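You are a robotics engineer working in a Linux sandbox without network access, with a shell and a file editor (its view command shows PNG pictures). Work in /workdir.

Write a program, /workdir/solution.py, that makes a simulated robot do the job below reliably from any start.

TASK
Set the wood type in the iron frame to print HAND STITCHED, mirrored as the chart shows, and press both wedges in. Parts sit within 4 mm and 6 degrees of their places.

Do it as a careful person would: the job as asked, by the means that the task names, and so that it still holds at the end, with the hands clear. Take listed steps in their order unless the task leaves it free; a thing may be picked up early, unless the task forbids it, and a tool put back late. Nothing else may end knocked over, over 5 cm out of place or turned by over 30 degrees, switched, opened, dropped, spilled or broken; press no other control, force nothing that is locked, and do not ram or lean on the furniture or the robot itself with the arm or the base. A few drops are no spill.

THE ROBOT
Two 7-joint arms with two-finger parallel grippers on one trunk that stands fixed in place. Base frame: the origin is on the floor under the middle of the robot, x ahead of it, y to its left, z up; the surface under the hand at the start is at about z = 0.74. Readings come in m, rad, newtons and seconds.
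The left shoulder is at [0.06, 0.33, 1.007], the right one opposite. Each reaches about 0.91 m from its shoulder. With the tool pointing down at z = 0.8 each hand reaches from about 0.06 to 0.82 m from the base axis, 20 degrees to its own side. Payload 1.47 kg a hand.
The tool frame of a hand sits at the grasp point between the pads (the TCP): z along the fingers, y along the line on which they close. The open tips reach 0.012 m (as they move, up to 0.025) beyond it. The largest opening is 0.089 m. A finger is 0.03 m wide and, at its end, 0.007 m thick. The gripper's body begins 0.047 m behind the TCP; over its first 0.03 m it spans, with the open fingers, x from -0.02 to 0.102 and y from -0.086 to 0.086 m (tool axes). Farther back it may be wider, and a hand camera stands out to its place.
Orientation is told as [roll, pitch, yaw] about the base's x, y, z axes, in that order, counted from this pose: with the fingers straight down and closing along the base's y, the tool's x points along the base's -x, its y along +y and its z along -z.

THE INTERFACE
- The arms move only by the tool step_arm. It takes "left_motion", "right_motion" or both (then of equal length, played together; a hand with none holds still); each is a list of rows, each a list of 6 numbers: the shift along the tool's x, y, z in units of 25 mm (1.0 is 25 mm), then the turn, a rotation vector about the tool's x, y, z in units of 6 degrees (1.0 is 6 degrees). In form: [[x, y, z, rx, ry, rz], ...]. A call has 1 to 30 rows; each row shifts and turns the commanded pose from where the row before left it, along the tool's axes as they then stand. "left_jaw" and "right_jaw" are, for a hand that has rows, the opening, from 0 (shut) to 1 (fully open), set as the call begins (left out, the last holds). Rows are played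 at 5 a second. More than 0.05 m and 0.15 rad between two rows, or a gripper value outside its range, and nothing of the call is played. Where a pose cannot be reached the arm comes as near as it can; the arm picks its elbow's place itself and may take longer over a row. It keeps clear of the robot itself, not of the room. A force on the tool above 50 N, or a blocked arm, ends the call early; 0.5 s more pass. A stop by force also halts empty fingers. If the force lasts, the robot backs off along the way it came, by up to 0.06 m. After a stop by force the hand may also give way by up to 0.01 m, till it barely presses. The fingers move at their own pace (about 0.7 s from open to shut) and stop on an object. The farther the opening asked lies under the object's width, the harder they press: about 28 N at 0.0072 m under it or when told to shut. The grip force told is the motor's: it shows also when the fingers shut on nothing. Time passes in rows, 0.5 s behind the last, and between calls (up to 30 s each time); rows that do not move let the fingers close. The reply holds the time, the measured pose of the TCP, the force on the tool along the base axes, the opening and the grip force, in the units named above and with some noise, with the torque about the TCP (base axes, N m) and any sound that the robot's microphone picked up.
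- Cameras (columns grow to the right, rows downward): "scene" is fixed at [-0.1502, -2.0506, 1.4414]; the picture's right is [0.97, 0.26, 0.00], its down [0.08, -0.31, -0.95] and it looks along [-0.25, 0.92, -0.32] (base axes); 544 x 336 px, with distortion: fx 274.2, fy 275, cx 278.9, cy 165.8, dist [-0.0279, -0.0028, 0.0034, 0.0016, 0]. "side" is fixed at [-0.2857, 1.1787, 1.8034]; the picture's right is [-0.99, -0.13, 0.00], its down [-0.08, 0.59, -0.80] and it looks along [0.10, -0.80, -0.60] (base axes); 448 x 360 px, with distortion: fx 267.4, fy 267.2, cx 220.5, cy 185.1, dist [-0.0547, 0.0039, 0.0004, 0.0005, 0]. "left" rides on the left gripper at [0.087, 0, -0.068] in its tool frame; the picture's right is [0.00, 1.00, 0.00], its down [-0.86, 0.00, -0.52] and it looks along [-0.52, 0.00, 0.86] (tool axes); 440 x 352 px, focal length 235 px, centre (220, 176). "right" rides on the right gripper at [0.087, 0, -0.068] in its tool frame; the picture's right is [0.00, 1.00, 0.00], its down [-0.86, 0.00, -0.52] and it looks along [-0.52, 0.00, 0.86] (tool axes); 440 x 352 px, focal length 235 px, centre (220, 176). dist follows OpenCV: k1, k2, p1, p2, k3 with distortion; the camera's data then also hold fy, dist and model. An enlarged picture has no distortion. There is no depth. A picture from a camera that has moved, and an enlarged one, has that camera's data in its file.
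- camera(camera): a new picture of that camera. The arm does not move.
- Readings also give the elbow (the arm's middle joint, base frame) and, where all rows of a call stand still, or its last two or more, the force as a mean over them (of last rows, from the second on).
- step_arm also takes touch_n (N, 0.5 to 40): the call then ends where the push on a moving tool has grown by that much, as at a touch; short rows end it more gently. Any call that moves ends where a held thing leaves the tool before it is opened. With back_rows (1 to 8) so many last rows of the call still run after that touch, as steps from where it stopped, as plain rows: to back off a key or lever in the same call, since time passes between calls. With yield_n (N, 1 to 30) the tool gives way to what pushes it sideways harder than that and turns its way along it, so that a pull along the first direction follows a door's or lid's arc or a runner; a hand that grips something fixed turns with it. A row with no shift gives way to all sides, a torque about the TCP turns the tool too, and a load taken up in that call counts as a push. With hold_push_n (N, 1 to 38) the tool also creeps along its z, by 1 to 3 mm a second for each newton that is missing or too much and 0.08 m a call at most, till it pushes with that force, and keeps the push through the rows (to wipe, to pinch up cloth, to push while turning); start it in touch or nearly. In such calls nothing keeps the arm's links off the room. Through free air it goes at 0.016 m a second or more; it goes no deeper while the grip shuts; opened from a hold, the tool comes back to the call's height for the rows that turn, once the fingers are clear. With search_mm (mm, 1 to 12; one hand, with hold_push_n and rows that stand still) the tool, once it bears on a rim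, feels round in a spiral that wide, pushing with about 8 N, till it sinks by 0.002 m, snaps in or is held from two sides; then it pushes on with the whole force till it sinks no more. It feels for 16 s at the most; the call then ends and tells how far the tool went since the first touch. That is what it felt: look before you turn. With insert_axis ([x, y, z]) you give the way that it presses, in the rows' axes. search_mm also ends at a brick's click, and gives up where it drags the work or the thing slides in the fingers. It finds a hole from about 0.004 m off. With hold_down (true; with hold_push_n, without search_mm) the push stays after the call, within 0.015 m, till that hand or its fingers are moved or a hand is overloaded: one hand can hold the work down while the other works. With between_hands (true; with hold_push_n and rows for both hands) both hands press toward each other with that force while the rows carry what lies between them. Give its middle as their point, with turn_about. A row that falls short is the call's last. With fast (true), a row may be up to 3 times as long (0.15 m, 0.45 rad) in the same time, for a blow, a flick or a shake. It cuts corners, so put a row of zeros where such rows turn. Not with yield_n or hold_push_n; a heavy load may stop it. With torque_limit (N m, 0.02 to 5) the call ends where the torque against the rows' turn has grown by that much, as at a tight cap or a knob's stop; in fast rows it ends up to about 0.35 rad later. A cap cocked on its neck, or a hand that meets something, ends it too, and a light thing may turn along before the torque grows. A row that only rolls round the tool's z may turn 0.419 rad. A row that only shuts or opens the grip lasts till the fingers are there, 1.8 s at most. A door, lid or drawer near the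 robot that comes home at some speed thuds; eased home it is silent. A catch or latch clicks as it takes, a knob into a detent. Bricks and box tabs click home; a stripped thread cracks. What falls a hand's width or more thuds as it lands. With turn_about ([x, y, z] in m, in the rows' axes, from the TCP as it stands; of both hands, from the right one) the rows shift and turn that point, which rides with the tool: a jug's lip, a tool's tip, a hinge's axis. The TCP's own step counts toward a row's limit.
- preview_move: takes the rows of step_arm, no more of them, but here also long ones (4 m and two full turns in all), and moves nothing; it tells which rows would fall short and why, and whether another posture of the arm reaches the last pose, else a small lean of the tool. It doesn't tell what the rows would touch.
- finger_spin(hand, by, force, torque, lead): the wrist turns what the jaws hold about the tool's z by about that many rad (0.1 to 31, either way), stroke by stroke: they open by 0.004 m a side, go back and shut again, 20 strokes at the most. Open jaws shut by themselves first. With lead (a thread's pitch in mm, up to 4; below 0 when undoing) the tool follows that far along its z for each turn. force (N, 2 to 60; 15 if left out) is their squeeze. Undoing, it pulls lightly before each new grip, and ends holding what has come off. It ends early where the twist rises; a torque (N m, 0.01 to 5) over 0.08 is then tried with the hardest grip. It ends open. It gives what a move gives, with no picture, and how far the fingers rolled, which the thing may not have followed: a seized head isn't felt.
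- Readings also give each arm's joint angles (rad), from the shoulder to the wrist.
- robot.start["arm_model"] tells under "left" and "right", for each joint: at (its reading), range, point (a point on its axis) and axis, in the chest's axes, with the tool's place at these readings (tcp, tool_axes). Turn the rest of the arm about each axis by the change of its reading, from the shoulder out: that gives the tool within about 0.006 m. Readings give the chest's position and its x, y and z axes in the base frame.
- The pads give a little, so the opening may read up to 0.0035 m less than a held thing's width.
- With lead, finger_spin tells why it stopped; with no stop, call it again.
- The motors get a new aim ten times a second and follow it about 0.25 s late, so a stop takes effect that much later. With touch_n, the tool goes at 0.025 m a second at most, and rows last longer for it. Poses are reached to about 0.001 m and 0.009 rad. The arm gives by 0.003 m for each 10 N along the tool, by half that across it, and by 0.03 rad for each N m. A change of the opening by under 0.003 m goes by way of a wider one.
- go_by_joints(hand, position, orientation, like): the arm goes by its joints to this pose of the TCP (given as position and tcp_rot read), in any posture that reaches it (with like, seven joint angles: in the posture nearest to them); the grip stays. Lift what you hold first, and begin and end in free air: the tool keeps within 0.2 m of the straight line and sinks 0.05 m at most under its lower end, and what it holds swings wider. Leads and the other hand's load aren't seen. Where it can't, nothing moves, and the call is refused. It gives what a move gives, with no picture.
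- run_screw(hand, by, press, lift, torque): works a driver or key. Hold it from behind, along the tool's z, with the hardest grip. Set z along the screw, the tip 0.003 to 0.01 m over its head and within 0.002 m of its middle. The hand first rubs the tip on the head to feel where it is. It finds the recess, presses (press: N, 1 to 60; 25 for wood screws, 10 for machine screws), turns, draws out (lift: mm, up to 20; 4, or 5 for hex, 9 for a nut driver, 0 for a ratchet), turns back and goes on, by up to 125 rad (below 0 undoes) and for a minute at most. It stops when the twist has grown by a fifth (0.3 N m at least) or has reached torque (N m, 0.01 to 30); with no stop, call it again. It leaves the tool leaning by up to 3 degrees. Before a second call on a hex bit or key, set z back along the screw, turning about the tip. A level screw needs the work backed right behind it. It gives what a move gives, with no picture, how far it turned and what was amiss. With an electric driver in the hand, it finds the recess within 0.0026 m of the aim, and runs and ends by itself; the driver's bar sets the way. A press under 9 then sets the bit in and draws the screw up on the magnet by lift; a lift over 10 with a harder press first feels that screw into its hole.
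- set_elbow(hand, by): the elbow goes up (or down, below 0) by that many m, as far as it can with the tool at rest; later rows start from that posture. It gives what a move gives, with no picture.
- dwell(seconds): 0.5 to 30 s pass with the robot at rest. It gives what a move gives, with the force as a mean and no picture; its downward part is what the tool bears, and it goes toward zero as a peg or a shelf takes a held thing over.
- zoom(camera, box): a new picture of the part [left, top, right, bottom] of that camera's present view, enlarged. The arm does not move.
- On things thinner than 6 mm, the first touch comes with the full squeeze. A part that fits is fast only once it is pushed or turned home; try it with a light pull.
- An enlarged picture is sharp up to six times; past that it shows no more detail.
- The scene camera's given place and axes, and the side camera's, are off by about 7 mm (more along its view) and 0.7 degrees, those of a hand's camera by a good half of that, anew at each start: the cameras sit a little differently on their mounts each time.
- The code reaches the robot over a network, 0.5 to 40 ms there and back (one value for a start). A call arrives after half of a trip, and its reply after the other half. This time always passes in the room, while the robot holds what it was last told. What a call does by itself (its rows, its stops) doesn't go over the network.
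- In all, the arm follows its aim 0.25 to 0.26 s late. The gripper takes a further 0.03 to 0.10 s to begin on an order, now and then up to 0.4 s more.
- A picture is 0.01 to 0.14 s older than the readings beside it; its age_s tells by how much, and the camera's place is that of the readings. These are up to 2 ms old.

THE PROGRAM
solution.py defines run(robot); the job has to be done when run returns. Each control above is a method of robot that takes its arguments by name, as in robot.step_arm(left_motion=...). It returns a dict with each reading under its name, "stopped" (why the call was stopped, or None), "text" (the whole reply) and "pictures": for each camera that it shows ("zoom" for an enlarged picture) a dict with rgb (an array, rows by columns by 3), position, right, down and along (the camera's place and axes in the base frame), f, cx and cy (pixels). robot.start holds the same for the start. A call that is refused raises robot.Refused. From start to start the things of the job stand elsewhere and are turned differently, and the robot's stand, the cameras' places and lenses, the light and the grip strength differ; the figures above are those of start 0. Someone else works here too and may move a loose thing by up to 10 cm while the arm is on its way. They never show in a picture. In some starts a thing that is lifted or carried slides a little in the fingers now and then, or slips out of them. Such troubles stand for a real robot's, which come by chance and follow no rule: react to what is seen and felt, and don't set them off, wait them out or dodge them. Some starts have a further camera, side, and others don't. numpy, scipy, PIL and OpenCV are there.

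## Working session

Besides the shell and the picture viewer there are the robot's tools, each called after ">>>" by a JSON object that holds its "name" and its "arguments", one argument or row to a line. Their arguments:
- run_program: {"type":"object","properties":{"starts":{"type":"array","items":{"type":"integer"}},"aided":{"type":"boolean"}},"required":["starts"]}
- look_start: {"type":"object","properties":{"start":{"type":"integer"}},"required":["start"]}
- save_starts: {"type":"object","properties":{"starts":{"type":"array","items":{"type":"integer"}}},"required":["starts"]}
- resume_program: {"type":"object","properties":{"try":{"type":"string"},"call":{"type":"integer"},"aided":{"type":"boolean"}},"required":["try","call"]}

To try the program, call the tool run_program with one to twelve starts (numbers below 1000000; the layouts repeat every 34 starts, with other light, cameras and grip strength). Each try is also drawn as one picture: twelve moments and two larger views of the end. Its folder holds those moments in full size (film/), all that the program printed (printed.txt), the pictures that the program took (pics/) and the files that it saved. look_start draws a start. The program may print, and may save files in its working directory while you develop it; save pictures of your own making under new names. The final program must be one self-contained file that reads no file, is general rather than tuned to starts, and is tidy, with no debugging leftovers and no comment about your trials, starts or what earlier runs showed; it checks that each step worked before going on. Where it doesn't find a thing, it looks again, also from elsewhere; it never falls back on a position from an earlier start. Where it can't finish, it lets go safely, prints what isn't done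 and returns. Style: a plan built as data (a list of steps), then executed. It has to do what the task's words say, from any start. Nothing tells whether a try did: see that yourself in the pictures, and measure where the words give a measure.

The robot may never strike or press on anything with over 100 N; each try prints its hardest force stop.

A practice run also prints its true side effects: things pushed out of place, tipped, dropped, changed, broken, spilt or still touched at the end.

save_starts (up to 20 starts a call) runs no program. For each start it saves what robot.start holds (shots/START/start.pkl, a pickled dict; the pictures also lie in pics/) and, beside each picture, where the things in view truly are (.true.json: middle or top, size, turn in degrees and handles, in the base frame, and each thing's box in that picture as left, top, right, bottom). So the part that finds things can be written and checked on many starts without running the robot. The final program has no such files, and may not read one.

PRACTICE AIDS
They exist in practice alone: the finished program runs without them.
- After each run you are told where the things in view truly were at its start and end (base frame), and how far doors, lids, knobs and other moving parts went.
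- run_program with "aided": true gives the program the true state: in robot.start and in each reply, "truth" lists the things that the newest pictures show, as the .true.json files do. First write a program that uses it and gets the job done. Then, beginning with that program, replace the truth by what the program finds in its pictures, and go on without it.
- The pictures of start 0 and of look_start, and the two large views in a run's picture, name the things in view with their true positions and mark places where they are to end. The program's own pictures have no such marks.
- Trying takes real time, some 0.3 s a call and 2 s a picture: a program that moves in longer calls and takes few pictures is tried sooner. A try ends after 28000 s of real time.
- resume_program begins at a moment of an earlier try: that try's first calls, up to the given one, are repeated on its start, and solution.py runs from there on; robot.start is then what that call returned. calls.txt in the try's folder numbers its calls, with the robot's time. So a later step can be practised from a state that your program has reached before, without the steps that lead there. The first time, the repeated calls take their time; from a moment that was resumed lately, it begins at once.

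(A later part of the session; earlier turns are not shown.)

```bash
cd /workdir && cat src/e_find.py src/e_gwedge.py src/e_scene.py
```

```text
# ---------------------------------------------------------------- finding the type

PART_LEVEL = 0.762
# One rotation for each way that a box's three axes can lie, in steps of about four degrees.
RODRIGUES = grid(*[np.linspace(-0.42, 0.42, 25)] * 3)
RODRIGUES = RODRIGUES[np.abs(RODRIGUES).sum(1) < 1.03]
BOX_TURNS = Rotation.from_quat(np.c_[RODRIGUES, np.ones(len(RODRIGUES))]).as_matrix().astype(np.float32)


class Lines:
    """The short straight edges in a view that have wood on one side and that no known thing explains."""

    def __init__(self, view):
        self.view = view
        tone = (np.sqrt(view.rgb[..., 0], dtype=np.float32) * 15.9).astype(np.uint8)
        found = cv2.createLineSegmentDetector(quant=1.2).detect(tone)[0]
        self.ends = np.zeros((0, 2, 2)) if found is None else found.reshape(-1, 2, 2).astype(float)
        self.marks = self.ends[:, :1] + np.diff(self.ends, axis=1) * np.linspace(0.1, 0.9, 5)[:, None]
        rays = view.rays(self.ends)
        self.normals = unit(np.cross(rays[:, 0], rays[:, 1]))
        self.places = view.on_level(self.marks, PART_LEVEL)
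        run = self.ends[:, 1] - self.ends[:, 0]
        self.lengths = np.linalg.norm(run, axis=1) * view.pixel_size(self.places[:, 2])
        across = unit(run)[:, None, ::-1] * [1, -1]
        sides = np.array([log_colour(sample(view.rgb, self.marks + s * across).mean(1)) for s in (-4, -2, 2, 4)])
        step, ramp = np.linalg.norm([sides[1] - sides[2], sides[0] - sides[3]], axis=2)
        self.live = ((self.lengths > 4.5 * MM) & (self.lengths < 66 * MM) & view.shows(self.marks).all(1)
                     & (step > 0.08) & (step > 0.66 * ramp) & Bench.kinds(sides[1:3] - view.wood)[0].any(0))

    def distances(self, point):
        """How near the point each line passes, as the view sees them."""
        return np.linalg.norm(self.marks - self.view.project(point), axis=2).min(1) * self.view.pixel_size(point)

    def explain(self, corners):
        """Drops the lines within the outline of these corners."""
        outline = cv2.convexHull(self.view.project(corners).astype(np.float32))
        for i in np.flatnonzero(self.live):
            self.live[i] = any(cv2.pointPolygonTest(outline, tuple(p), False) < 0 for p in self.marks[i, ::2])


def likely_turns(normals, weights, count):
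    """The box orientations whose axes explain most of the lines, given as normals of their planes."""
    misses = np.abs(BOX_TURNS.transpose(2, 0, 1) @ normals.T.astype(np.float32))
    votes = np.sqrt(np.maximum(1 - (misses / 0.06) ** 2, 0) @ weights).sum(0)
    turns = []
    for level in [True] + [False] * count:
        turn = BOX_TURNS[(votes * (BOX_TURNS[:, 2, 2] > 0.9999) if level else votes).argmax()].astype(float)
        if not level:
            votes[np.abs(BOX_TURNS.transpose(0, 2, 1) @ turn).max(2).min(1) > 0.98] = 0
        for scale in (0.04, 0.025, 0.02):
            axes = turn.T[np.abs(normals @ turn).argmin(1)]
            miss, slopes = (axes * normals).sum(1), np.cross(axes, normals) * (Z if level else 1)
            weighted = slopes.T * weights / (1 + (miss / scale) ** 2) ** 2
            turn = turn_by(-np.linalg.solve(weighted @ slopes + 1e-4 * np.eye(3), weighted @ miss)) @ turn
        turns.append(turn)
    return turns


def likely_boxes(line_sets, point, axes):
    """For each shape of block, the place near the point where most lines lie on its edges, with its vote."""
    reach = 60
    plane = grid(*[np.arange(-reach, reach + 1) * MM] * 2).astype(np.float32)
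    votes = np.zeros((12, 2 * reach + 1, 2 * reach + 1), np.float32)
    for lines in line_sets:
        near = lines.live & (lines.distances(point) < 45 * MM)
        eye = (lines.view.position - point) @ axes
        normals, lengths = lines.normals[near] @ axes, lines.lengths[near]
        for a in range(3):
            mine = np.abs(normals[:, a]) < 0.015 + 0.3 * MM / lengths
            middles = (lines.places[near][mine, 2] - point) @ axes
            flat = normals[mine][:, [a - 2, a - 1]].astype(np.float32)
            gaps = plane @ flat.T - (normals[mine] * eye).sum(1) + normals[mine, a] * middles[:, a]
            layer = np.minimum(np.maximum(1 - (gaps / (1.3 * MM)) ** 2, 0) @ lengths[mine], 0.026)
            for e in range(4 * a, 4 * a + 4):
                if (BOX_EDGES[e, 1:] @ eye).max() > 0.012:
                    votes[e] += layer.reshape(votes.shape[1:])
    found = []
    for long_axis, width in itertools.product(range(3), (6, 8, 10, 29)):
        half = np.where(np.arange(3) == long_axis, width, 12)
        span = np.minimum(half + 8, reach - half)
        total = 0
        for a in range(3):
            layer = 0
            for e in range(4 * a, 4 * a + 4):
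                at = reach + ((BOX_EDGES[e, 1] + BOX_EDGES[e, 2]) * half).astype(int)
                layer = layer + votes[(e, *(slice(at[k] - span[k], at[k] + span[k] + 1) for k in (a - 2, a - 1)))]
            total = total + np.expand_dims(layer.T if a == 1 else layer, a)
        rise = sum(np.ix_(*[np.arange(-n, n + 1) * up for n, up in zip(span, axes[2])]))
        foot = point[2] + (rise - np.abs(axes[2]) @ half) * MM - TABLE_Z
        total *= (foot > -3 * MM) * np.where(foot < 0.02, 1, 0.8)
        offset = np.array(np.unravel_index(total.argmax(), total.shape)) - span
        found.append((total.max(), Block(point + axes @ offset * MM, axes, half * MM)))
    return found


def block_near(line_sets, point, others):
    """The block that fits the views best near the point, or None."""
    line_sets = [lines for lines in line_sets if lines.view.shows(lines.view.project(point))]
    if len(line_sets) < 2:
        return None
    normals = np.concatenate([lines.normals[lines.live] for lines in line_sets])
    weights = np.concatenate([(np.minimum(lines.lengths, 0.024) / (1 + (lines.distances(point) / 0.018) ** 4))
                              [lines.live] for lines in line_sets])
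    keep = weights > 0.7 * MM
    guesses = [guess for axes in likely_turns(normals[keep], weights[keep], 3)
               for guess in likely_boxes(line_sets, point, axes)]
    guesses.sort(key=lambda guess: -guess[0])
    views = [lines.view for lines in line_sets]
    near = [box for box in others if box.distance(point) < 0.07]
    resting = (block for _, block in guesses if rests(block, near, 3.5 * MM))
    blocks = [fit_part(block, views, (1.5 * MM, MM), near, stretch=MM) for block in itertools.islice(resting, 5)]
    blocks = sorted((block for block in blocks if block.support > 0.35), key=lambda block: -block.support)
    blocks = [fit_part(block.read(views, near), views, (1.2 * MM, 0.8 * MM), near) for block in blocks[:3]]
    blocks = [block.read(views, near) for block in blocks if rests(block, near, 2 * MM)]
    return max(blocks, key=lambda block: block.credit, default=None)


def find_blocks(views, scene, wanted):
    """Adds the blocks that the views show within the wanted area. Returns the places where edges fit no block."""
    line_sets = [Lines(view) for view in views]
    for lines in line_sets:
        lines.live &= wanted(lines.places[:, 2])
        for part in scene.parts:
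            lines.explain(part.corners(1.5 * MM))
    cells = grid(Bench.XS, Bench.YS, [PART_LEVEL])
    barred = np.zeros(len(cells), bool)
    puzzles = []
    while len(puzzles) < 35:
        places = np.concatenate([lines.places[lines.live] for lines in line_sets])
        weights = np.concatenate([np.minimum(lines.lengths[lines.live], 0.024) for lines in line_sets])
        density = np.histogram2d(*places[..., :2].reshape(-1, 2).T, weights=np.repeat(weights, 5) / 5,
                                 bins=[np.append(s, s[-1] + Bench.CELL) for s in (Bench.XS, Bench.YS)])[0]
        density = cv2.GaussianBlur(density, (0, 0), 4).ravel() * 100 * ~barred
        if density.max() < 0.05:
            break
        point = cells[density.argmax()]
        barred |= np.linalg.norm(cells - point, axis=1) < 0.012
        block = block_near(line_sets, point, scene.boxes())
        if block and block.credit > CREDIBLE:
            scene.parts.append(block.level())
            for lines in line_sets:
                lines.explain(block.corners(1.5 * MM))
        else:
            puzzles.append(point)
    return puzzles


# ---------------------------------------------------------------- the wedges

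def ring(radius, z):
    angles = np.linspace(0, 2 * np.pi, 16, endpoint=False)
    return np.c_[radius * np.cos(angles), radius * np.sin(angles), np.full(16, z)]


WEDGE_HALF = np.array([8, 12, 17]) * MM
# The corners of a wedge's body, which tapers to its foot, and of its knob, counted from the middle of the whole.
WEDGE_BODY = np.r_[grid([-5, 5], [-10, 10], [-17]), grid([-7.8, 7.8], [-12, 12], [-11, 1])] * MM
WEDGE_KNOB = np.r_[ring(7.3, 6.7), ring(7.5, 15.2), ring(6.4, 17)] * MM
# Every way that a wedge can lie, in steps of about fifteen degrees.
WEDGE_TURNS = Rotation.from_euler("ZYZ", [
    (yaw, tilt, roll) for tilt in range(0, 121, 15) for roll in range(0, 180, 15)
    for yaw in np.linspace(0, 360, int(24 * np.sin(np.radians(tilt))) + 1, endpoint=False)], degrees=True).as_matrix()


class Wedge(Part):
    """A brass wedge; z runs from its foot to its knob, y along its long side."""

    name = "wedge"
    sure = True
    lead = 0.0

    def __init__(self, position, axes):
        super().__init__(position, axes, WEDGE_HALF)

    @property
    def credit(self):
        return self.support

    def skin(self):
        shares = np.linspace(0, 1, 5)[:, None, None, None]
        between = shares * WEDGE_BODY[:, None] + (1 - shares) * WEDGE_BODY
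        return self.to_base(np.r_[between.reshape(-1, 3), WEDGE_KNOB])

    def boxes(self):
        return [box_between(self, np.array(low) * MM, np.array(high) * MM)
                for low, high in (([-8, -12, -15], [8, 12, 1]), ([-7, -7, 1], [7, 7, 17]))]

    def edges(self, view):
        """Points on the outlines of the body and the knob, as shares of the half sizes, and their directions."""
        outlines = []
        for corners in (WEDGE_BODY, WEDGE_KNOB):
            pixels = view.project(self.to_base(corners)).astype(np.float32)
            order = cv2.convexHull(pixels, returnPoints=False)[:, 0]
            runs = np.roll(corners[order], -1, 0) - corners[order]
            marks = np.r_[0, np.cumsum(np.linalg.norm(runs, axis=1))]
            steps = np.arange(0.0009, marks[-1], 0.0018)
            side = np.searchsorted(marks, steps) - 1
            tangents = unit(runs[side])
            outlines.append((corners[order][side] + tangents * (steps - marks[side])[:, None], tangents, pixels[order]))
        front, (points, tangents, _) = outlines[::-1] if self.to_local(view.position)[2] > 0 else outlines
        shown = np.array([cv2.pointPolygonTest(front[2], tuple(pixel), True) < -2
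                          for pixel in view.project(self.to_base(points))])
        return np.r_[front[0], points[shown]] / self.half, np.r_[front[1], tangents[shown]]

    def read(self, views, others, trust=0.0):
        return self


def painted(view, shapes):
    """A mask of the view in which the outlines of these sets of corners are filled."""
    mask = np.zeros(view.clear.shape, np.uint8)
    for corners in shapes:
        cv2.fillConvexPoly(mask, cv2.convexHull(view.project(corners).astype(np.int32)), 1)
    return mask > 0


def brass_evidence(view, scene):
    """For each pixel: 1 where unexplained brass shows, -1 where it does not, 0 where the view cannot tell."""
    smooth = cv2.blur(view.rgb, (3, 3))
    _, green, blue = cv2.split(log_colour(smooth) - view.wood)
    frame = scene.frame
    on_grey = painted(view, [box.corners(-MM) for box in scene.trays + frame.boxes()])
    evidence = np.clip((green - blue - np.where(on_grey, np.float32(0.05), np.float32(0.28))) / 0.12, -1, 1)
    evidence[(smooth[..., 0] > 222) & (evidence < 0)] = 0
    label = painted(view, [frame.to_base(grid([-0.031, 0.031], LABEL_Y + np.array([-7, 7]) * MM, [0]))])
    known = painted(view, [box.corners(0.7 * MM) for part in scene.parts for box in part.boxes()])
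    evidence[(view.clear == 0) | known | label] = 0
    return evidence


def wedge_near(evidence, point, others):
    """The wedge near the point that covers most brass and fits the edges best, or None."""
    views = [view for view in evidence if view.shows(view.project(point))]
    if len(views) < 2:
        return None
    shifts = grid(*[np.arange(-12, 13, 1.5)] * 2, np.arange(-15, 16, 1.5))
    cells = grid(*[np.arange(-40, 41)] * 2)[:, ::-1] * MM
    scores = np.zeros((len(shifts), len(WEDGE_TURNS)), np.float32)
    for view in views:
        ray = unit(point - view.position)
        across = unit(np.cross(ray, view.axes[:, 0]))
        plane = np.array([across, np.cross(ray, across)])
        pixels = view.project(point + cells @ plane)
        patch = (sample(evidence[view], pixels) * view.shows(pixels)).reshape(81, 81)
        shadows = np.zeros((len(WEDGE_TURNS), 41, 41), np.uint8)
        for corners in (WEDGE_BODY, WEDGE_KNOB):
            flat = np.round((corners * 0.97 / MM @ (plane @ WEDGE_TURNS).transpose(0, 2, 1) + 20) * 8).astype(np.int32)
            for shadow, outline in zip(shadows, flat):
                cv2.fillConvexPoly(shadow, cv2.convexHull(outline), 1, shift=3)
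        offsets = np.clip(np.round(shifts @ plane.T).astype(int) + 20, 0, 40)
        used, index = np.unique(offsets, axis=0, return_inverse=True)
        windows = np.lib.stride_tricks.sliding_window_view(patch, (41, 41))[used[:, 1], used[:, 0]]
        scores += (windows.reshape(len(used), -1) @ shadows.reshape(len(shadows), -1).T.astype(np.float32))[index]
    positions, scores = point + shifts[scores.argmax(0)] * MM, scores.max(0)
    near = [box for box in others if box.distance(point) < 0.07]
    reaches = 2.2 * MM, 1.5 * MM, MM, 0.8 * MM
    wedges = []
    for _ in range(6):
        position, axes = positions[scores.argmax()], WEDGE_TURNS[scores.argmax()]
        scores[(WEDGE_TURNS[:, :, 2] @ axes[:, 2] > 0.9) & (np.abs(WEDGE_TURNS[:, :, 0] @ axes[:, 0]) > 0.9)] = -np.inf
        wedges.append(fit_part(Wedge(position, axes), views, reaches, near))
    best = None
    for _ in range(4):
        wedge = max((w for w in wedges if rests(w, near, 3 * MM)), key=lambda w: w.credit, default=None)
        if wedge is best:
            break
        best = wedge
        wedges = [best] + [fit_part(Wedge(best.position, best.axes @ turn_by(nudge)), views, reaches, near)
                           for nudge in np.r_[np.eye(3), -np.eye(3)] * [0.15, 0.15, 0.25] if best.credit < 0.66]
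    return best


def find_wedges(views, scene, wanted):
    """Adds the wedges that the views show within the wanted area. Returns the places where brass fits no wedge."""
    cells = grid(Bench.XS, Bench.YS, [PART_LEVEL])
    barred = ~wanted(cells)
    puzzles = []
    evidence = None
    for _ in range(5):
        evidence = evidence or {view: brass_evidence(view, scene) for view in views}
        total, seen = np.zeros((2, len(cells)), np.float32)
        for view, brass in evidence.items():
            pixels = view.project(cells)
            shown = view.shows(pixels)
            total += shown * np.maximum(sample(brass, pixels), 0)
            seen += shown
        density = cv2.GaussianBlur((total / np.maximum(seen, 2)).reshape(len(Bench.XS), -1), (0, 0), 3).ravel()
        density[barred] = 0
        if density.max() < 0.42:
            break
        point = cells[density.argmax()]
        wedge = wedge_near(evidence, point, scene.boxes())
        barred |= np.linalg.norm(cells - point, axis=1) < 0.016
        if wedge and wedge.credit > CREDIBLE:
            scene.parts.append(wedge.level())
            evidence = None
        else:
            puzzles.append(point)
    return puzzles


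# ---------------------------------------------------------------- the scene

TABLE = Box([0.6, 0, TABLE_Z - 0.2], np.eye(3), [1, 1.5, 0.2])


def locate_trays(bench, views):
    """The trays as whole boxes."""
    pale = bench.pale.copy()
    trays = []
    for _ in range(2):
        score, x, y, yaw = bench.match(pale, TRAY_HALF, range(-90, 90, 3))
        if score > 0.55:
            tray = Box([x, y, TABLE_Z + TRAY_HEIGHT / 2], spin(Z, yaw), [*TRAY_HALF, TRAY_HEIGHT / 2])
            trays.append(fit_part(tray, views, (4 * MM, 2 * MM, MM), spread=SLIDING))
            pale[tray.distance(bench.cells) < 5 * MM] = 0
    return trays


def tray_boxes(tray):
    """A tray as solid boxes: its floor and its four rims."""
    x, y, z = tray.half
    rims = [([-x, -y], [x, TRAY_RIM - y]), ([-x, y - TRAY_RIM], [x, y]),
            ([-x, -y], [TRAY_RIM - x, y]), ([x - TRAY_RIM, -y], [x, y])]
    return ([box_between(tray, [-x, -y, -z], [x, y, TRAY_FLOOR - z])]
            + [box_between(tray, [*low, -z], [*high, z]) for low, high in rims])


def locate_chart(bench, trays):
    """The leaning chart as a solid box, found by its white foot; None where that is out of sight."""
    pale = bench.pale * (bench.seen > 0)
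    for tray in trays:
        pale[tray.distance(bench.cells + Z * 0.01) < 0.025] = 0
    span = np.arange(-90, 91) * bench.CELL
    offsets = grid(span, span, [0]).reshape(len(span), len(span), 3)
    found = []
    for yaw in np.radians(range(-40, 41, 2)):
        behind, aside, _ = np.moveaxis(offsets @ spin(Z, yaw), -1, 0)
        kernel = (np.abs(aside) < CHART_HALF_WIDTH) * (np.abs(behind) < 0.012) * np.sign(behind)
        scores = cv2.filter2D(pale.astype(np.float32), -1, (kernel / (kernel > 0).sum()).astype(np.float32),
                              borderType=cv2.BORDER_CONSTANT) * (bench.cells[..., 0] > 0.55)
        found.append((scores.max(), *bench.cells.reshape(-1, 3)[scores.argmax(), :2], yaw))
    score, x, y, yaw = max(found)
    if score < 0.45:
        return None
    foot = Box([x, y, TABLE_Z], spin(Z, yaw) @ spin(Y, -CHART_SLOPE), np.zeros(3))
    side = CHART_HALF_WIDTH + 0.01 + (1 - score) * 0.2
    return box_between(foot, [-0.01, -side, -0.2], [0.32, side, 0])


class Slot:
    """A piece's place in the forme. Type is packed against the right end; a wedge fills what is left."""

    def __init__(self, row, index):
        self.row, self.index, self.name = row, index, FORME[row][index]
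        right = CHANNEL_HALF[0] - sum(WIDTH[name] for name in FORME[row][:index]) * MM
        left, height = right - WIDTH[self.name] * MM, TYPE_HEIGHT
        if self.name == "wedge":
            left, height = -CHANNEL_HALF[0], 2 * WEDGE_HALF[2]
        self.place = np.array([(left + right) / 2, ROW_Y[row], height / 2 - CHANNEL_DEPTH])
        self.turns = spin(Z, [0, np.pi] if self.name == "wedge" else [0])

    def __str__(self):
        return f"{self.name} (place {self.index + 1} from the right in the {self.row} row)"

    def holds(self, part, frame):
        close = (np.abs(frame.to_local(part.position) - self.place) < np.array([3.5, 2, 2]) * MM).all()
        return (part.name == self.name and close
                and angle_between(frame.axes @ self.turns, part.axes).min() < np.radians(5))


SLOTS = {row: [Slot(row, index) for index in range(len(names))] for row, names in FORME.items()}


class Scene:
    """What stands on the bench, as far as it has been seen. misses are tool poses at which a move went wrong."""

    def __init__(self):
        self.frame = self.chart = None
        self.trays, self.parts, self.misses = [], [], []

    def obstacles(self, but=None):
        """All boxes but the table and the trays' floors."""
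        return (self.frame.boxes() + [rim for tray in self.trays for rim in tray_boxes(tray)[1:]]
                + [self.chart] * (self.chart is not None)
                + [box for part in self.parts if part is not but for box in part.boxes()])

    def boxes(self, but=None):
        return [TABLE] + [tray_boxes(tray)[0] for tray in self.trays] + self.obstacles(but)

    @property
    def ceiling(self):
        """The height above which the hands are clear of all parts."""
        return max([TABLE_Z + 0.05] + [part.corners()[:, 2].max() for part in self.parts]) + 15 * MM

    def on_frame(self):
        return [part for part in self.parts if self.frame.covers(part.skin(), -2 * MM).any()]

    def move_frame(self, frame):
        """Gives the frame a new place; what lies on it goes along."""
        for part in self.on_frame() if self.frame else []:
            if self.frame.covers(part.position, 0):
                part.position = frame.to_base(self.frame.to_local(part.position))
                part.axes = frame.axes @ self.frame.axes.T @ part.axes
        self.frame = frame

    def row(self, row):
        """The pieces that are set in this row, from its right end up to the first gap."""
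        pieces = (next((part for part in self.parts if slot.holds(part, self.frame)), None) for slot in SLOTS[row])
        return list(itertools.takewhile(bool, pieces))

    def loose(self):
        """The parts that are neither set nor known as spare letters."""
        done = [part for row in FORME for part in self.row(row)]
        return [part for part in self.parts if part not in done and not (part.name in SPARES and part.sure)]

    def strays(self):
        """What lies in or on the frame without being set there."""
        done = [part for row in FORME for part in self.row(row)]
        return [part for part in self.on_frame() if part not in done]
```

```bash
cd /workdir && cat src/f_hand.py src/g_plan.py
```

```text
# ---------------------------------------------------------------- the arms

STRAIGHTEST_ELBOW = 0.62


class Arm:
    """One arm's joints: the forward model, and postures with the elbow up for many poses at once."""

    def __init__(self, start, name):
        model = start["arm_model"][name]
        chest = np.array(start["chest position"])
        self.side = 1 if name == "left" else -1
        self.at = np.array(model["at"])
        self.limits = np.array(model["range"])
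        self.limits[3, 0] = STRAIGHTEST_ELBOW
        self.points = np.array(model["point"]) + chest
        self.axes = unit(np.array(model["axis"]))
        self.tcp = np.array(model["tcp"]) + chest
        self.tool = Rotation.from_matrix(np.array(model["tool_axes"]).T).as_matrix()
        self.shoulder = self.points[0]

    def forward(self, joints):
        """The tool's positions and axes, and each joint's points and axes."""
        turn, shift = np.tile(np.eye(3), (len(joints), 1, 1)), np.zeros((len(joints), 3))
        points, axes = [], []
        for i in range(7):
            points.append(turn @ self.points[i] + shift)
            axes.append(turn @ self.axes[i])
            turn = turn @ spin(self.axes[i], joints[:, i] - self.at[i])
            shift = points[-1] - turn @ self.points[i]
        return turn @ self.tcp + shift, turn @ self.tool, np.stack(points, 1), np.stack(axes, 1)

    def solve(self, positions, tools, seed=None):
        """Joint angles for the poses, and their least distance from a limit (below 0: out of reach)."""
        if seed is None:
            away = positions - 0.2 * tools[:, :, 2] - self.shoulder
            joints = np.tile([0.0, 0.3, 0.0, 1.4, 0.0, 1.1, 0.0], (len(positions), 1))
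            joints[:, 0] = -self.side * np.arctan2(away[:, 1], away[:, 0])
            _, now, _, axes = self.forward(joints)
            x_now, x_aim = now[:, :, 0], tools[:, :, 0]
            joints[:, 6] = np.arctan2((np.cross(x_now, x_aim) * axes[:, 6]).sum(1), (x_now * x_aim).sum(1))
        else:
            joints = seed.copy()
        free = np.array([1, 1, 0.05, 1, 1, 1, 1])
        for _ in range(20 if seed is None else 8):
            position, tool, points, axes = self.forward(joints)
            miss = np.concatenate([positions - position, 0.2 * turn_between(tool, tools)], 1)
            slopes = np.concatenate([np.cross(axes, position[:, None] - points), 0.2 * axes], 2) * free[:, None]
            gram = slopes.transpose(0, 2, 1) @ slopes + 1e-4 * np.eye(6)
            step = (slopes @ np.linalg.solve(gram, miss[..., None]))[..., 0] * free
            joints += step * np.minimum(1, 0.4 / (np.abs(step).max(1, keepdims=True) + 1e-9))
        if seed is None:
            joints[:, 6] = wrap(joints[:, 6])
        room = np.minimum(joints - self.limits[:, 0], self.limits[:, 1] - joints).min(1)
        return joints, np.where(np.linalg.norm(miss, axis=1) < MM, room, -1.0)


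class Hand:
    """One hand with its camera: moves, readings and pictures. load is the part it holds, in the tool's frame."""

    def __init__(self, robot, name):
        self.robot = robot
        self.name = name
        self.arm = Arm(robot.start, name)
        self.reply = robot.start
        self.mount = np.zeros(9)
        self.wood = None
        self.load = None
        self.off_centre = [0.0]
        self.snaps = 0

    def reading(self, name):
        return np.array(self.reply[f"{self.name}_{name}"])

    @property
    def pose(self):
        return (self.reading("position") + self.mount[6:],
                Rotation.from_euler("xyz", self.reading("tcp_rot")).as_matrix() @ TOOL_DOWN)

    @property
    def opening(self):
        return float(self.reading("grip_width"))

    @property
    def held(self):
        """The load where it is in the room."""
        position, tool = self.pose
        return self.load.at(position + tool @ self.load.position, tool @ self.load.axes)

    def note_held(self, part):
        """Takes the part as the load. The fingers centre it, so a steady offset across them is the camera's."""
        position, tool = self.pose
        self.load = part.at((part.position - position) @ tool, tool.T @ part.axes)
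        self.load.position[1] = np.median(self.off_centre)

    def pose_for(self, position, axes):
        """The tool pose that gives the load this pose."""
        tool = axes @ self.load.axes.T
        return position - tool @ self.load.position, tool

    def play(self, rows, opening=None, **options):
        if opening is not None:
            options[self.name + "_jaw"] = float(np.clip(opening / FULL_OPENING, 0, 1))
        options[self.name + "_motion"] = np.asarray(rows, float).tolist()
        self.reply = self.robot.step_arm(**options)
        self.snaps += any("heard" in line and "snap" in line for line in self.reply["text"].splitlines())
        return self.reply["stopped"]

    def rest(self, rows=1, opening=None, **options):
        return self.play(np.zeros((rows, 6)), opening, **options)

    def follow(self, positions, tools, **options):
        """Moves the tool through these poses, one to a row. Returns why it stopped early, or None."""
        start, axes = self.pose
        before = np.r_[[axes], tools[:-1]]
        shifts = np.einsum("nc,nck->nk", np.diff(np.r_[[start], positions], axis=0), before)
        turns = Rotation.from_matrix(before.transpose(0, 2, 1) @ tools).as_rotvec()
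        rows = np.r_[np.c_[shifts / ROW_SHIFT, turns / ROW_TURN], np.zeros((1, 6))]
        for first in range(0, len(rows), 30):
            if self.play(rows[first:first + 30], **options):
                return self.reply["stopped"]
        return None

    def glide(self, position, tool=None, pace=0.025, **options):
        """Moves the tool along a straight line, pace metres a row. Returns why it stopped early, or None."""
        start, axes = self.pose
        turn = turn_between(axes, axes if tool is None else tool)
        count = int(max(np.linalg.norm(position - start) / pace, np.linalg.norm(turn) / 0.1)) + 1
        shares = np.linspace(0, 1, count + 1)[1:, None]
        return self.follow(start + shares * (position - start), turn_by(shares * turn) @ axes, **options)

    def swing(self, position, tool):
        """Goes by the joints, high over the bench."""
        joints = self.arm.solve(position[None], tool[None])[0][0]
        self.reply = self.robot.go_by_joints(
            hand=self.name, position=(position - self.mount[6:]).tolist(), like=joints.tolist(),
            orientation=Rotation.from_matrix(tool @ TOOL_DOWN).as_euler("xyz").tolist())
        self.rest(1, FULL_OPENING)

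    def raise_elbow(self):
        """Brings the elbow back on top where it has drifted to one side."""
        _, pitch, swivel, *_ = self.reading("joint angles")
        if abs(np.sin(pitch) * swivel) > 0.15:
            self.reply = self.robot.set_elbow(hand=self.name, by=0.1)

    def view(self, zoom, point=None):
        """The camera's whole field, made sharp by enlarged tiles: everywhere, or only round the point."""
        whole = self.robot.camera(camera=self.name)["pictures"][self.name]
        corners = grid(range(zoom), range(zoom)) * PICTURE
        if point is not None:
            pixel = View(whole, self.mount, self.opening, self.wood).project(point)
            corners = [np.clip(np.round(pixel * zoom - PICTURE / 2), 0, PICTURE * (zoom - 1))]
        boxes = [(np.r_[corner, corner + PICTURE] / zoom).tolist() for corner in corners]
        tiles = [self.robot.zoom(camera=self.name, box=box)["pictures"]["zoom"] for box in boxes]
        gap = self.opening + (3 * MM if self.load else 0)
        return View(stitch(whole, tiles, zoom), self.mount, gap, self.wood)


# ---------------------------------------------------------------- room for the hand

def hand_shape(width, opening, load=None):
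    """The hand as boxes along the tool's axes (middles, half sizes), its fingers anywhere between two openings."""
    tip, near, far = np.array([finger_reach(width), width / 2, opening / 2]) / MM
    finger = np.array([[[-15, near, tip - 20], [15, far + 7, tip]],
                       [[-15, near, tip - 45], [15, far + 14, tip - 18]],
                       [[-17, near, -50], [17, far + 30, tip - 38]]])
    body = [[[-20, -86, -77], [102, 86, -47]], [[-45, -60, -200], [110, 60, -77]]]
    spans = np.r_[finger, finger * [1, -1, 1], body] * MM
    if load:
        spans = np.r_[spans, [[load.corners().min(0), load.corners().max(0)]]]
    return spans.mean(1), np.abs(spans[:, 1] - spans[:, 0]) / 2


def lowest(shape, tools):
    """How far above the TCP the shape's lowest point lies."""
    up = tools[..., 2, :]
    return (up @ shape[0].T - np.abs(up) @ shape[1].T).min(-1)


def way_out(tool):
    """The direction closest to straight up in which open fingers slide off a part."""
    return unit(Z - tool[:, 1] * tool[2, 1])


def clearance(shape, positions, tool, boxes):
    """How far the shape stays from the boxes, for each position of the tool, by the best separating plane."""
    if not boxes:
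        return np.ones(len(positions))
    middles, halves = shape
    sides = np.array([box.axes.T for box in boxes]) @ tool
    own = np.broadcast_to(np.eye(3), sides.shape)
    crossed = np.cross(own[:, :, None], sides[:, None]).reshape(-1, 9, 3)
    crossed[np.linalg.norm(crossed, axis=2) < 1e-3] = X
    normals = np.concatenate([own, sides, unit(crossed)], 1)
    radii = np.einsum("bnk,bk->bn", np.abs(normals @ sides.transpose(0, 2, 1)), [box.half for box in boxes])
    middle = np.einsum("bnc,bc->bn", normals, np.array([box.position for box in boxes]) @ tool)
    apart = (middle[..., None] - normals @ middles.T) - (normals @ (positions @ tool).T).transpose(2, 0, 1)[..., None]
    return (np.abs(apart) - radii[..., None] - np.abs(normals) @ halves.T).max(2).min((1, 2))


def within_reach(shape, position, tool, boxes):
    """The boxes that the shape could meet if the tool moved a little from this pose."""
    return [box for box in boxes if box.distance(position) < 0.25
            and clearance(shape, position[None], tool, [box])[0] < 0.04]


def crowding(room, margin):
    """What it costs to work with so little room."""
    return np.where(room < margin, np.inf, (np.maximum(4.5 * MM - room, 0) / (2.2 * MM)) ** 2)


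def postures(arm, positions, tools, scene):
    """The arm's joints for the poses, and a cost that is infinite where it cannot work there."""
    joints, room = arm.solve(positions, tools)
    room = np.minimum(room, arm.solve(positions + 0.06 * Z, tools, joints)[1])
    wrists = arm.forward(joints)[2][:, 4]
    fine = (room > 0.15) & (wrists[:, 2] > TABLE_Z + 0.125) & (positions[:, 1] * arm.side > -0.25)
    if scene.chart:
        fine &= scene.chart.distance(wrists) > 0.07
    costs = np.where(fine, 3 * np.maximum(0.4 - room, 0), np.inf)
    for position, tool in scene.misses:
        costs += (np.linalg.norm(positions - position, axis=1) < 0.03) * (1 + 3 * (angle_between(tools, tool) < 0.2))
    return joints, costs


def look_pose(target, distance, heading, slant):
    """The tool pose whose camera looks at the target from that distance, slanting from straight down."""
    tool = spin(Z, heading) @ spin(Y, CAMERA_LEAN - slant) @ TOOL_DOWN
    return target - tool @ (CAMERA_AXES[:, 2] * distance + CAMERA_AT), tool


def viewpoints(arm, point, distance, scene, first_heading):
    """Up to four safe poses, with their joints, that see the point from directions as different as can be."""
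    headings, slants = grid(first_heading + np.radians(range(0, 360, 15)), [0.8, 0.55, 0.3, 0.1]).T
    positions, tools = look_pose(point, distance, headings, slants)
    joints, costs = postures(arm, positions, tools, scene)
    shape = hand_shape(0.03, FULL_OPENING)
    fine = np.isfinite(costs) & (positions[:, 2] + lowest(shape, tools) > scene.ceiling)
    for i in np.flatnonzero(fine) if scene.chart else []:
        fine[i] = clearance(shape, positions[i:i + 1], tools[i], [scene.chart])[0] > 0.02
    rays = tools @ CAMERA_AXES[:, 2]
    apart = np.where(fine, 2 + slants, 0)
    chosen = []
    while len(chosen) < 4 and apart.max() > 0.15:
        chosen.append(apart.argmax())
        apart = np.minimum(apart, np.linalg.norm(rays - rays[chosen[-1]], axis=1))
    return [(positions[i], tools[i], joints[i]) for i in sorted(chosen, key=lambda i: joints[i, 6])]


def course(hand, position, tool, joints, shape, scene, pace):
    """Poses, one to a row, that lead through free air to this pose; None where the chart or the reach forbids it.

    The hand keeps its lowest point on a straight line, or arches over it, and turns as its joints would turn it.
    """
    start, axes = hand.pose
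    now = hand.reading("joint angles")
    floors = start[2] + lowest(shape, axes), position[2] + lowest(shape, tool)

    def path(shares, arch):
        seeds = now + shares[:, None] * (joints - now)
        tools = hand.arm.forward(seeds)[1]
        tools[0], tools[-1] = axes, tool
        places = start + shares[:, None] * (position - start)
        places[:, 2] = np.interp(shares, [0, 1], floors) - lowest(shape, tools) + arch * np.sin(np.pi * shares)
        return places, tools, seeds

    fine = np.linspace(0, 1, 41)
    for arch in (0, 0.05, 0.12, 0.22):
        places, tools, seeds = path(fine, arch)
        room = [clearance(shape, p[None], t, [scene.chart] * (scene.chart is not None))[0]
                for p, t in zip(places, tools)]
        if min(room) >= min(0.02, room[0] - MM, room[-1] - MM) and hand.arm.solve(places, tools, seeds)[1].min() > -0.2:
            steps = np.maximum(np.linalg.norm(np.diff(places, axis=0), axis=1) / pace,
                               angle_between(tools[:-1], tools[1:]) / 0.135)
            rows = np.r_[0, np.cumsum(steps + 1e-6)]
            places, tools, _ = path(np.interp(np.linspace(0, rows[-1], int(rows[-1]) + 2), rows, fine), arch)
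            return places[1:], tools[1:]
    return None


# ---------------------------------------------------------------- picking and placing

# A way to hold a part: the tool's axes and a choice of places for the TCP, both in the part's frame, with their costs.
Grip = namedtuple("Grip", "turn width offsets costs")
# A grip that this hand can take from this opening and in this posture.
Hold = namedtuple("Hold", "hand grip opening joints")
# Poses that all have the same face up, with their costs; final ones lie in the forme.
Stance = namedtuple("Stance", "positions axes costs final")
# One pick and place. end is the part where it is put, joints the posture there.
Transfer = namedtuple("Transfer", "cost hold offset end joints final")

MOST_TILT = np.radians(63)
RELEASE_GAP = 7 * MM
HEADINGS = np.radians(range(0, 360, 30))


@functools.cache
def grips_for(name):
    """Every grip in which the pads lie well on two opposite faces."""
    middle, half, closings = np.zeros(3), size_of(name) / 2, np.eye(3)
    if name == "wedge":
        middle, half, closings = np.array([0, 0, -5]) * MM, np.array([7.8, 12, 6]) * MM, (X, Y)
    tips = grid(np.arange(-36, 37, 2), [0], np.arange(-27, 16, 2)) * MM
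    grips = []
    for across in closings:
        width = 2 * half @ across
        face = grid(*[[0] if skip else np.linspace(-0.92, 0.92, 12) * size for size, skip in zip(half, across)])
        area = 4 * np.prod(half) / (width / 2) / MM ** 2
        for sign, angle in itertools.product((1, -1), np.radians(range(0, 360, 15))):
            along = spin(across, angle) @ np.roll(across, 1)
            turn = np.column_stack([np.cross(sign * across, along), sign * across, along])
            x, _, z = np.moveaxis(face @ turn - tips[:, None], -1, 0)
            covered = (np.abs(x) < 14 * MM) & (z < -MM) & (z > -28 * MM)
            contact = covered.mean(1) * area
            lever = np.linalg.norm(covered @ face, axis=1) / np.maximum(covered.sum(1), 1)
            costs = 90 / np.maximum(contact, 1) + lever / 0.02 + np.abs(tips[:, 0]) / 0.06
            keep = (contact > 38) & (z.min(1) > -60 * MM) & (tips[:, 2] < (face @ turn)[:, 2].max())
            grips.append(Grip(turn, width, middle + (tips[keep] - finger_reach(width) * Z) @ turn.T, costs[keep]))
    return grips


def tilt_of(tool):
    return np.arccos(np.clip(-tool[2, 2], -1, 1))


def holds_for(part, hands, scene, boxes, margin):
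    """The ways in which the hands can take the part from where it lies among these boxes."""
    boxes = [box for box in boxes if box.distance(part.position) < 0.2]
    grips = [grip for grip in grips_for(part.name)
             if tilt_of(part.axes @ grip.turn) < MOST_TILT and abs(part.axes[2] @ grip.turn[:, 1]) < 0.72]
    tools = part.axes @ np.array([grip.turn for grip in grips])
    middles = part.to_base([grip.offsets[grip.costs.argmin()] for grip in grips])
    reached = [(hand, *postures(hand.arm, middles, tools, scene)) for hand in hands]
    holds = []
    for i, (grip, tool) in enumerate(zip(grips, tools)):
        able = [(hand, joints[i], costs[i]) for hand, joints, costs in reached if np.isfinite(costs[i])]
        near = within_reach(hand_shape(grip.width, grip.width + 0.01), middles[i], tool, boxes) if able else []
        for slack, worry in ((10 * MM, 0), (5 * MM, 1.5)) if able else ():
            shape = hand_shape(grip.width, grip.width + slack)
            offsets, costs = grip.offsets, grip.costs + worry + (tilt_of(tool) / 0.6) ** 2 + 4 * tool[2, 1] ** 2
            room = np.ones(len(offsets))
            for step in (0, 12 * MM, 28 * MM):
                room = np.minimum(room, clearance(shape, part.to_base(offsets) + way_out(tool) * step, tool, near))
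                offsets, costs, room = offsets[room >= margin], costs[room >= margin], room[room >= margin]
            costs = costs + crowding(room, margin)
            holds += [Hold(hand, Grip(grip.turn, grip.width, offsets, costs + cost), grip.width + slack, joints)
                      for hand, joints, cost in able if len(offsets)]
    return holds


def present_hold(hand):
    """The hold that the hand has on its load."""
    turn = hand.load.axes.T
    grip = Grip(turn, hand.opening, -(turn @ hand.load.position)[None], np.zeros(1))
    return Hold(hand, grip, hand.opening, hand.reading("joint angles"))


def is_buried(part, scene):
    """Whether another part lies over this one."""
    over = [box for other in scene.parts if other is not part for box in other.boxes()]
    room = clearance((np.zeros((1, 3)), part.half[None]), part.position + np.outer([0, 6, 14], Z) * MM, part.axes, over)
    return room.min() < min(room[0], 0) - 2.5 * MM


def slot_stance(slot, frame):
    count = len(slot.turns)
    return Stance(np.tile(frame.to_base(slot.place), (count, 1)), frame.axes @ slot.turns, np.zeros(count), True)


def open_spots(part, hands, scene, goal, but):
    """Level spots in the open and well within the bench's edges, with their costs as a stop on the way to the goal."""
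    spots = grid(np.arange(0.3, 0.8, 0.015), np.arange(-0.5, 0.5, 0.015), [TABLE_Z])
    for tray in scene.trays:
        spots[tray.distance(spots + 0.01 * Z) < 0, 2] += TRAY_FLOOR
    things = [box.corners() for box in scene.trays + scene.frame.boxes()] + [[p.position] for p in scene.parts]
    borders = ConvexHull(np.concatenate(things)[:, :2]).equations
    inside = (spots[:, :2] @ borders[:, :2].T + borders[:, 2]).max(1) < -0.025
    room = np.min([box.distance(spots + 2 * MM * Z) for box in scene.obstacles(but)], 0) - part.half.max()
    arm = min((hand.arm for hand in hands), key=lambda arm: np.linalg.norm(goal - arm.shoulder))
    stretch = np.linalg.norm((spots - arm.shoulder)[:, :2], axis=1)
    costs = (3 * (np.linalg.norm(spots - part.position, axis=1) + np.linalg.norm(spots - goal, axis=1)
                  - np.linalg.norm(goal - part.position))
             + 60 * np.maximum(0.06 - room, 0) + 40 * np.clip(stretch - 0.62, 0, 0.1)
             + 4 * (spots[:, 1] * arm.side < -0.2))
    costs[~inside | (room < 0.022)] = np.inf
    chosen, left = [], costs.copy()
    while len(chosen) < 20 and np.isfinite(left.min()):
        chosen.append(left.argmin())
        left[np.linalg.norm(spots - spots[chosen[-1]], axis=1) < 0.05] = np.inf
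    return spots[chosen], costs[chosen]


def work_left(part):
    """A guess at what it still costs to set a part that rests like this."""
    return 7 + 10 * (1 - np.round(part.axes[2, 2]))


def open_stances(part, hands, scene, goal, but=None):
    """The ways to put the part down in the open, one for each face that it can rest on."""
    spots, costs = open_spots(part, hands, scene, goal, but)
    spot, heading = grid(range(len(spots)), range(len(HEADINGS))).astype(int).T
    stances = []
    for up in (Z, X, -X) if part.name == "wedge" else (Z, X, -X, Y, -Y, -Z):
        axes = spin(Z, HEADINGS) @ least_turn(up, Z)
        awkward = 0.25 * angle_between(axes, scene.frame.axes) if up[2] > 0 else 0.6 * (1 + axes[:, 0, 2])
        stances.append(Stance(spots[spot] + Z * (np.abs(up) @ part.half), axes[heading],
                              costs[spot] + awkward[heading], False))
    return stances if len(spots) else []


def transfers(part, holds, stances, scene, boxes, margin):
    """Ways to bring the part from these holds into these stances, the promising ones first."""
    pairs = []
    for hold, stance in itertools.product(holds, stances):
        tool = stance.axes[0] @ hold.grip.turn
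        tilt = tilt_of(tool)
        if tilt < (np.radians(35) if stance.final else MOST_TILT + 0.1) and abs(tool[2, 1]) < 0.1:
            cost = 3 + (tilt / (0.16 if stance.final else 0.6)) ** 2
            ahead = 0 if stance.final else work_left(part.at(part.position, stance.axes[0]))
            pairs.append((cost + ahead + hold.grip.costs.min(), cost, hold, stance))
    for _, cost, hold, stance in sorted(pairs, key=lambda pair: pair[0]):
        turn, width, offsets, grip_costs = hold.grip
        shape = hand_shape(width, width + RELEASE_GAP)
        tools = stance.axes @ turn
        middles = stance.positions + stance.axes @ offsets[grip_costs.argmin()]
        joints, costs = postures(hold.hand.arm, middles, tools, scene)
        costs += stance.costs + 0.15 * np.abs(joints - hold.joints).max(1)
        for i in np.argsort(costs)[:min(10, np.isfinite(costs).sum())]:
            near = within_reach(shape, middles[i], tools[i], boxes)
            room = clearance(shape, stance.positions[i] + offsets @ stance.axes[i].T, tools[i], near)
            total = grip_costs + crowding(room, margin)
            if np.isfinite(total.min()):
                yield Transfer(cost + costs[i] + total.min(), hold, offsets[total.argmin()],
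                               part.at(stance.positions[i], stance.axes[i]), joints[i], stance.final)
                break


def best_transfer(part, holds, stances, scene, margin):
    """The best of the first few ways to bring the part into one of the stances, or None."""
    found = itertools.islice(transfers(part, holds, stances, scene, scene.boxes(but=part), margin), 5)
    return min(found, key=lambda move: move.cost + (0 if move.final else work_left(move.end)), default=None)


def plan_transfers(part, slot, hands, scene, margin):
    """A cheap series of transfers that ends with the part in the slot; empty if none is found."""
    boxes, goal = scene.boxes(but=part), slot_stance(slot, scene.frame)
    order = itertools.count()
    queue = [(0, next(order), part, [])]
    for _ in range(12):
        if not queue:
            break
        _, _, state, moves = heapq.heappop(queue)
        if moves and moves[-1].final:
            return moves
        holds = holds_for(state, hands, scene, boxes, margin)
        found = list(itertools.islice(transfers(state, holds, [goal], scene, boxes, margin), 5))
        if min((move.cost for move in found), default=np.inf) > 10:
            stances = open_stances(state, hands, scene, goal.positions[0], but=part)
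            found += itertools.islice(transfers(state, holds, stances, scene, boxes, margin), 5)
        for move in found:
            cost = sum(step.cost for step in moves + [move]) + (0 if move.final else 1.3 * work_left(move.end))
            heapq.heappush(queue, (cost, next(order), move.end, moves + [move]))
    return next((moves for *_, moves in sorted(queue) if moves[-1].final), [])
```

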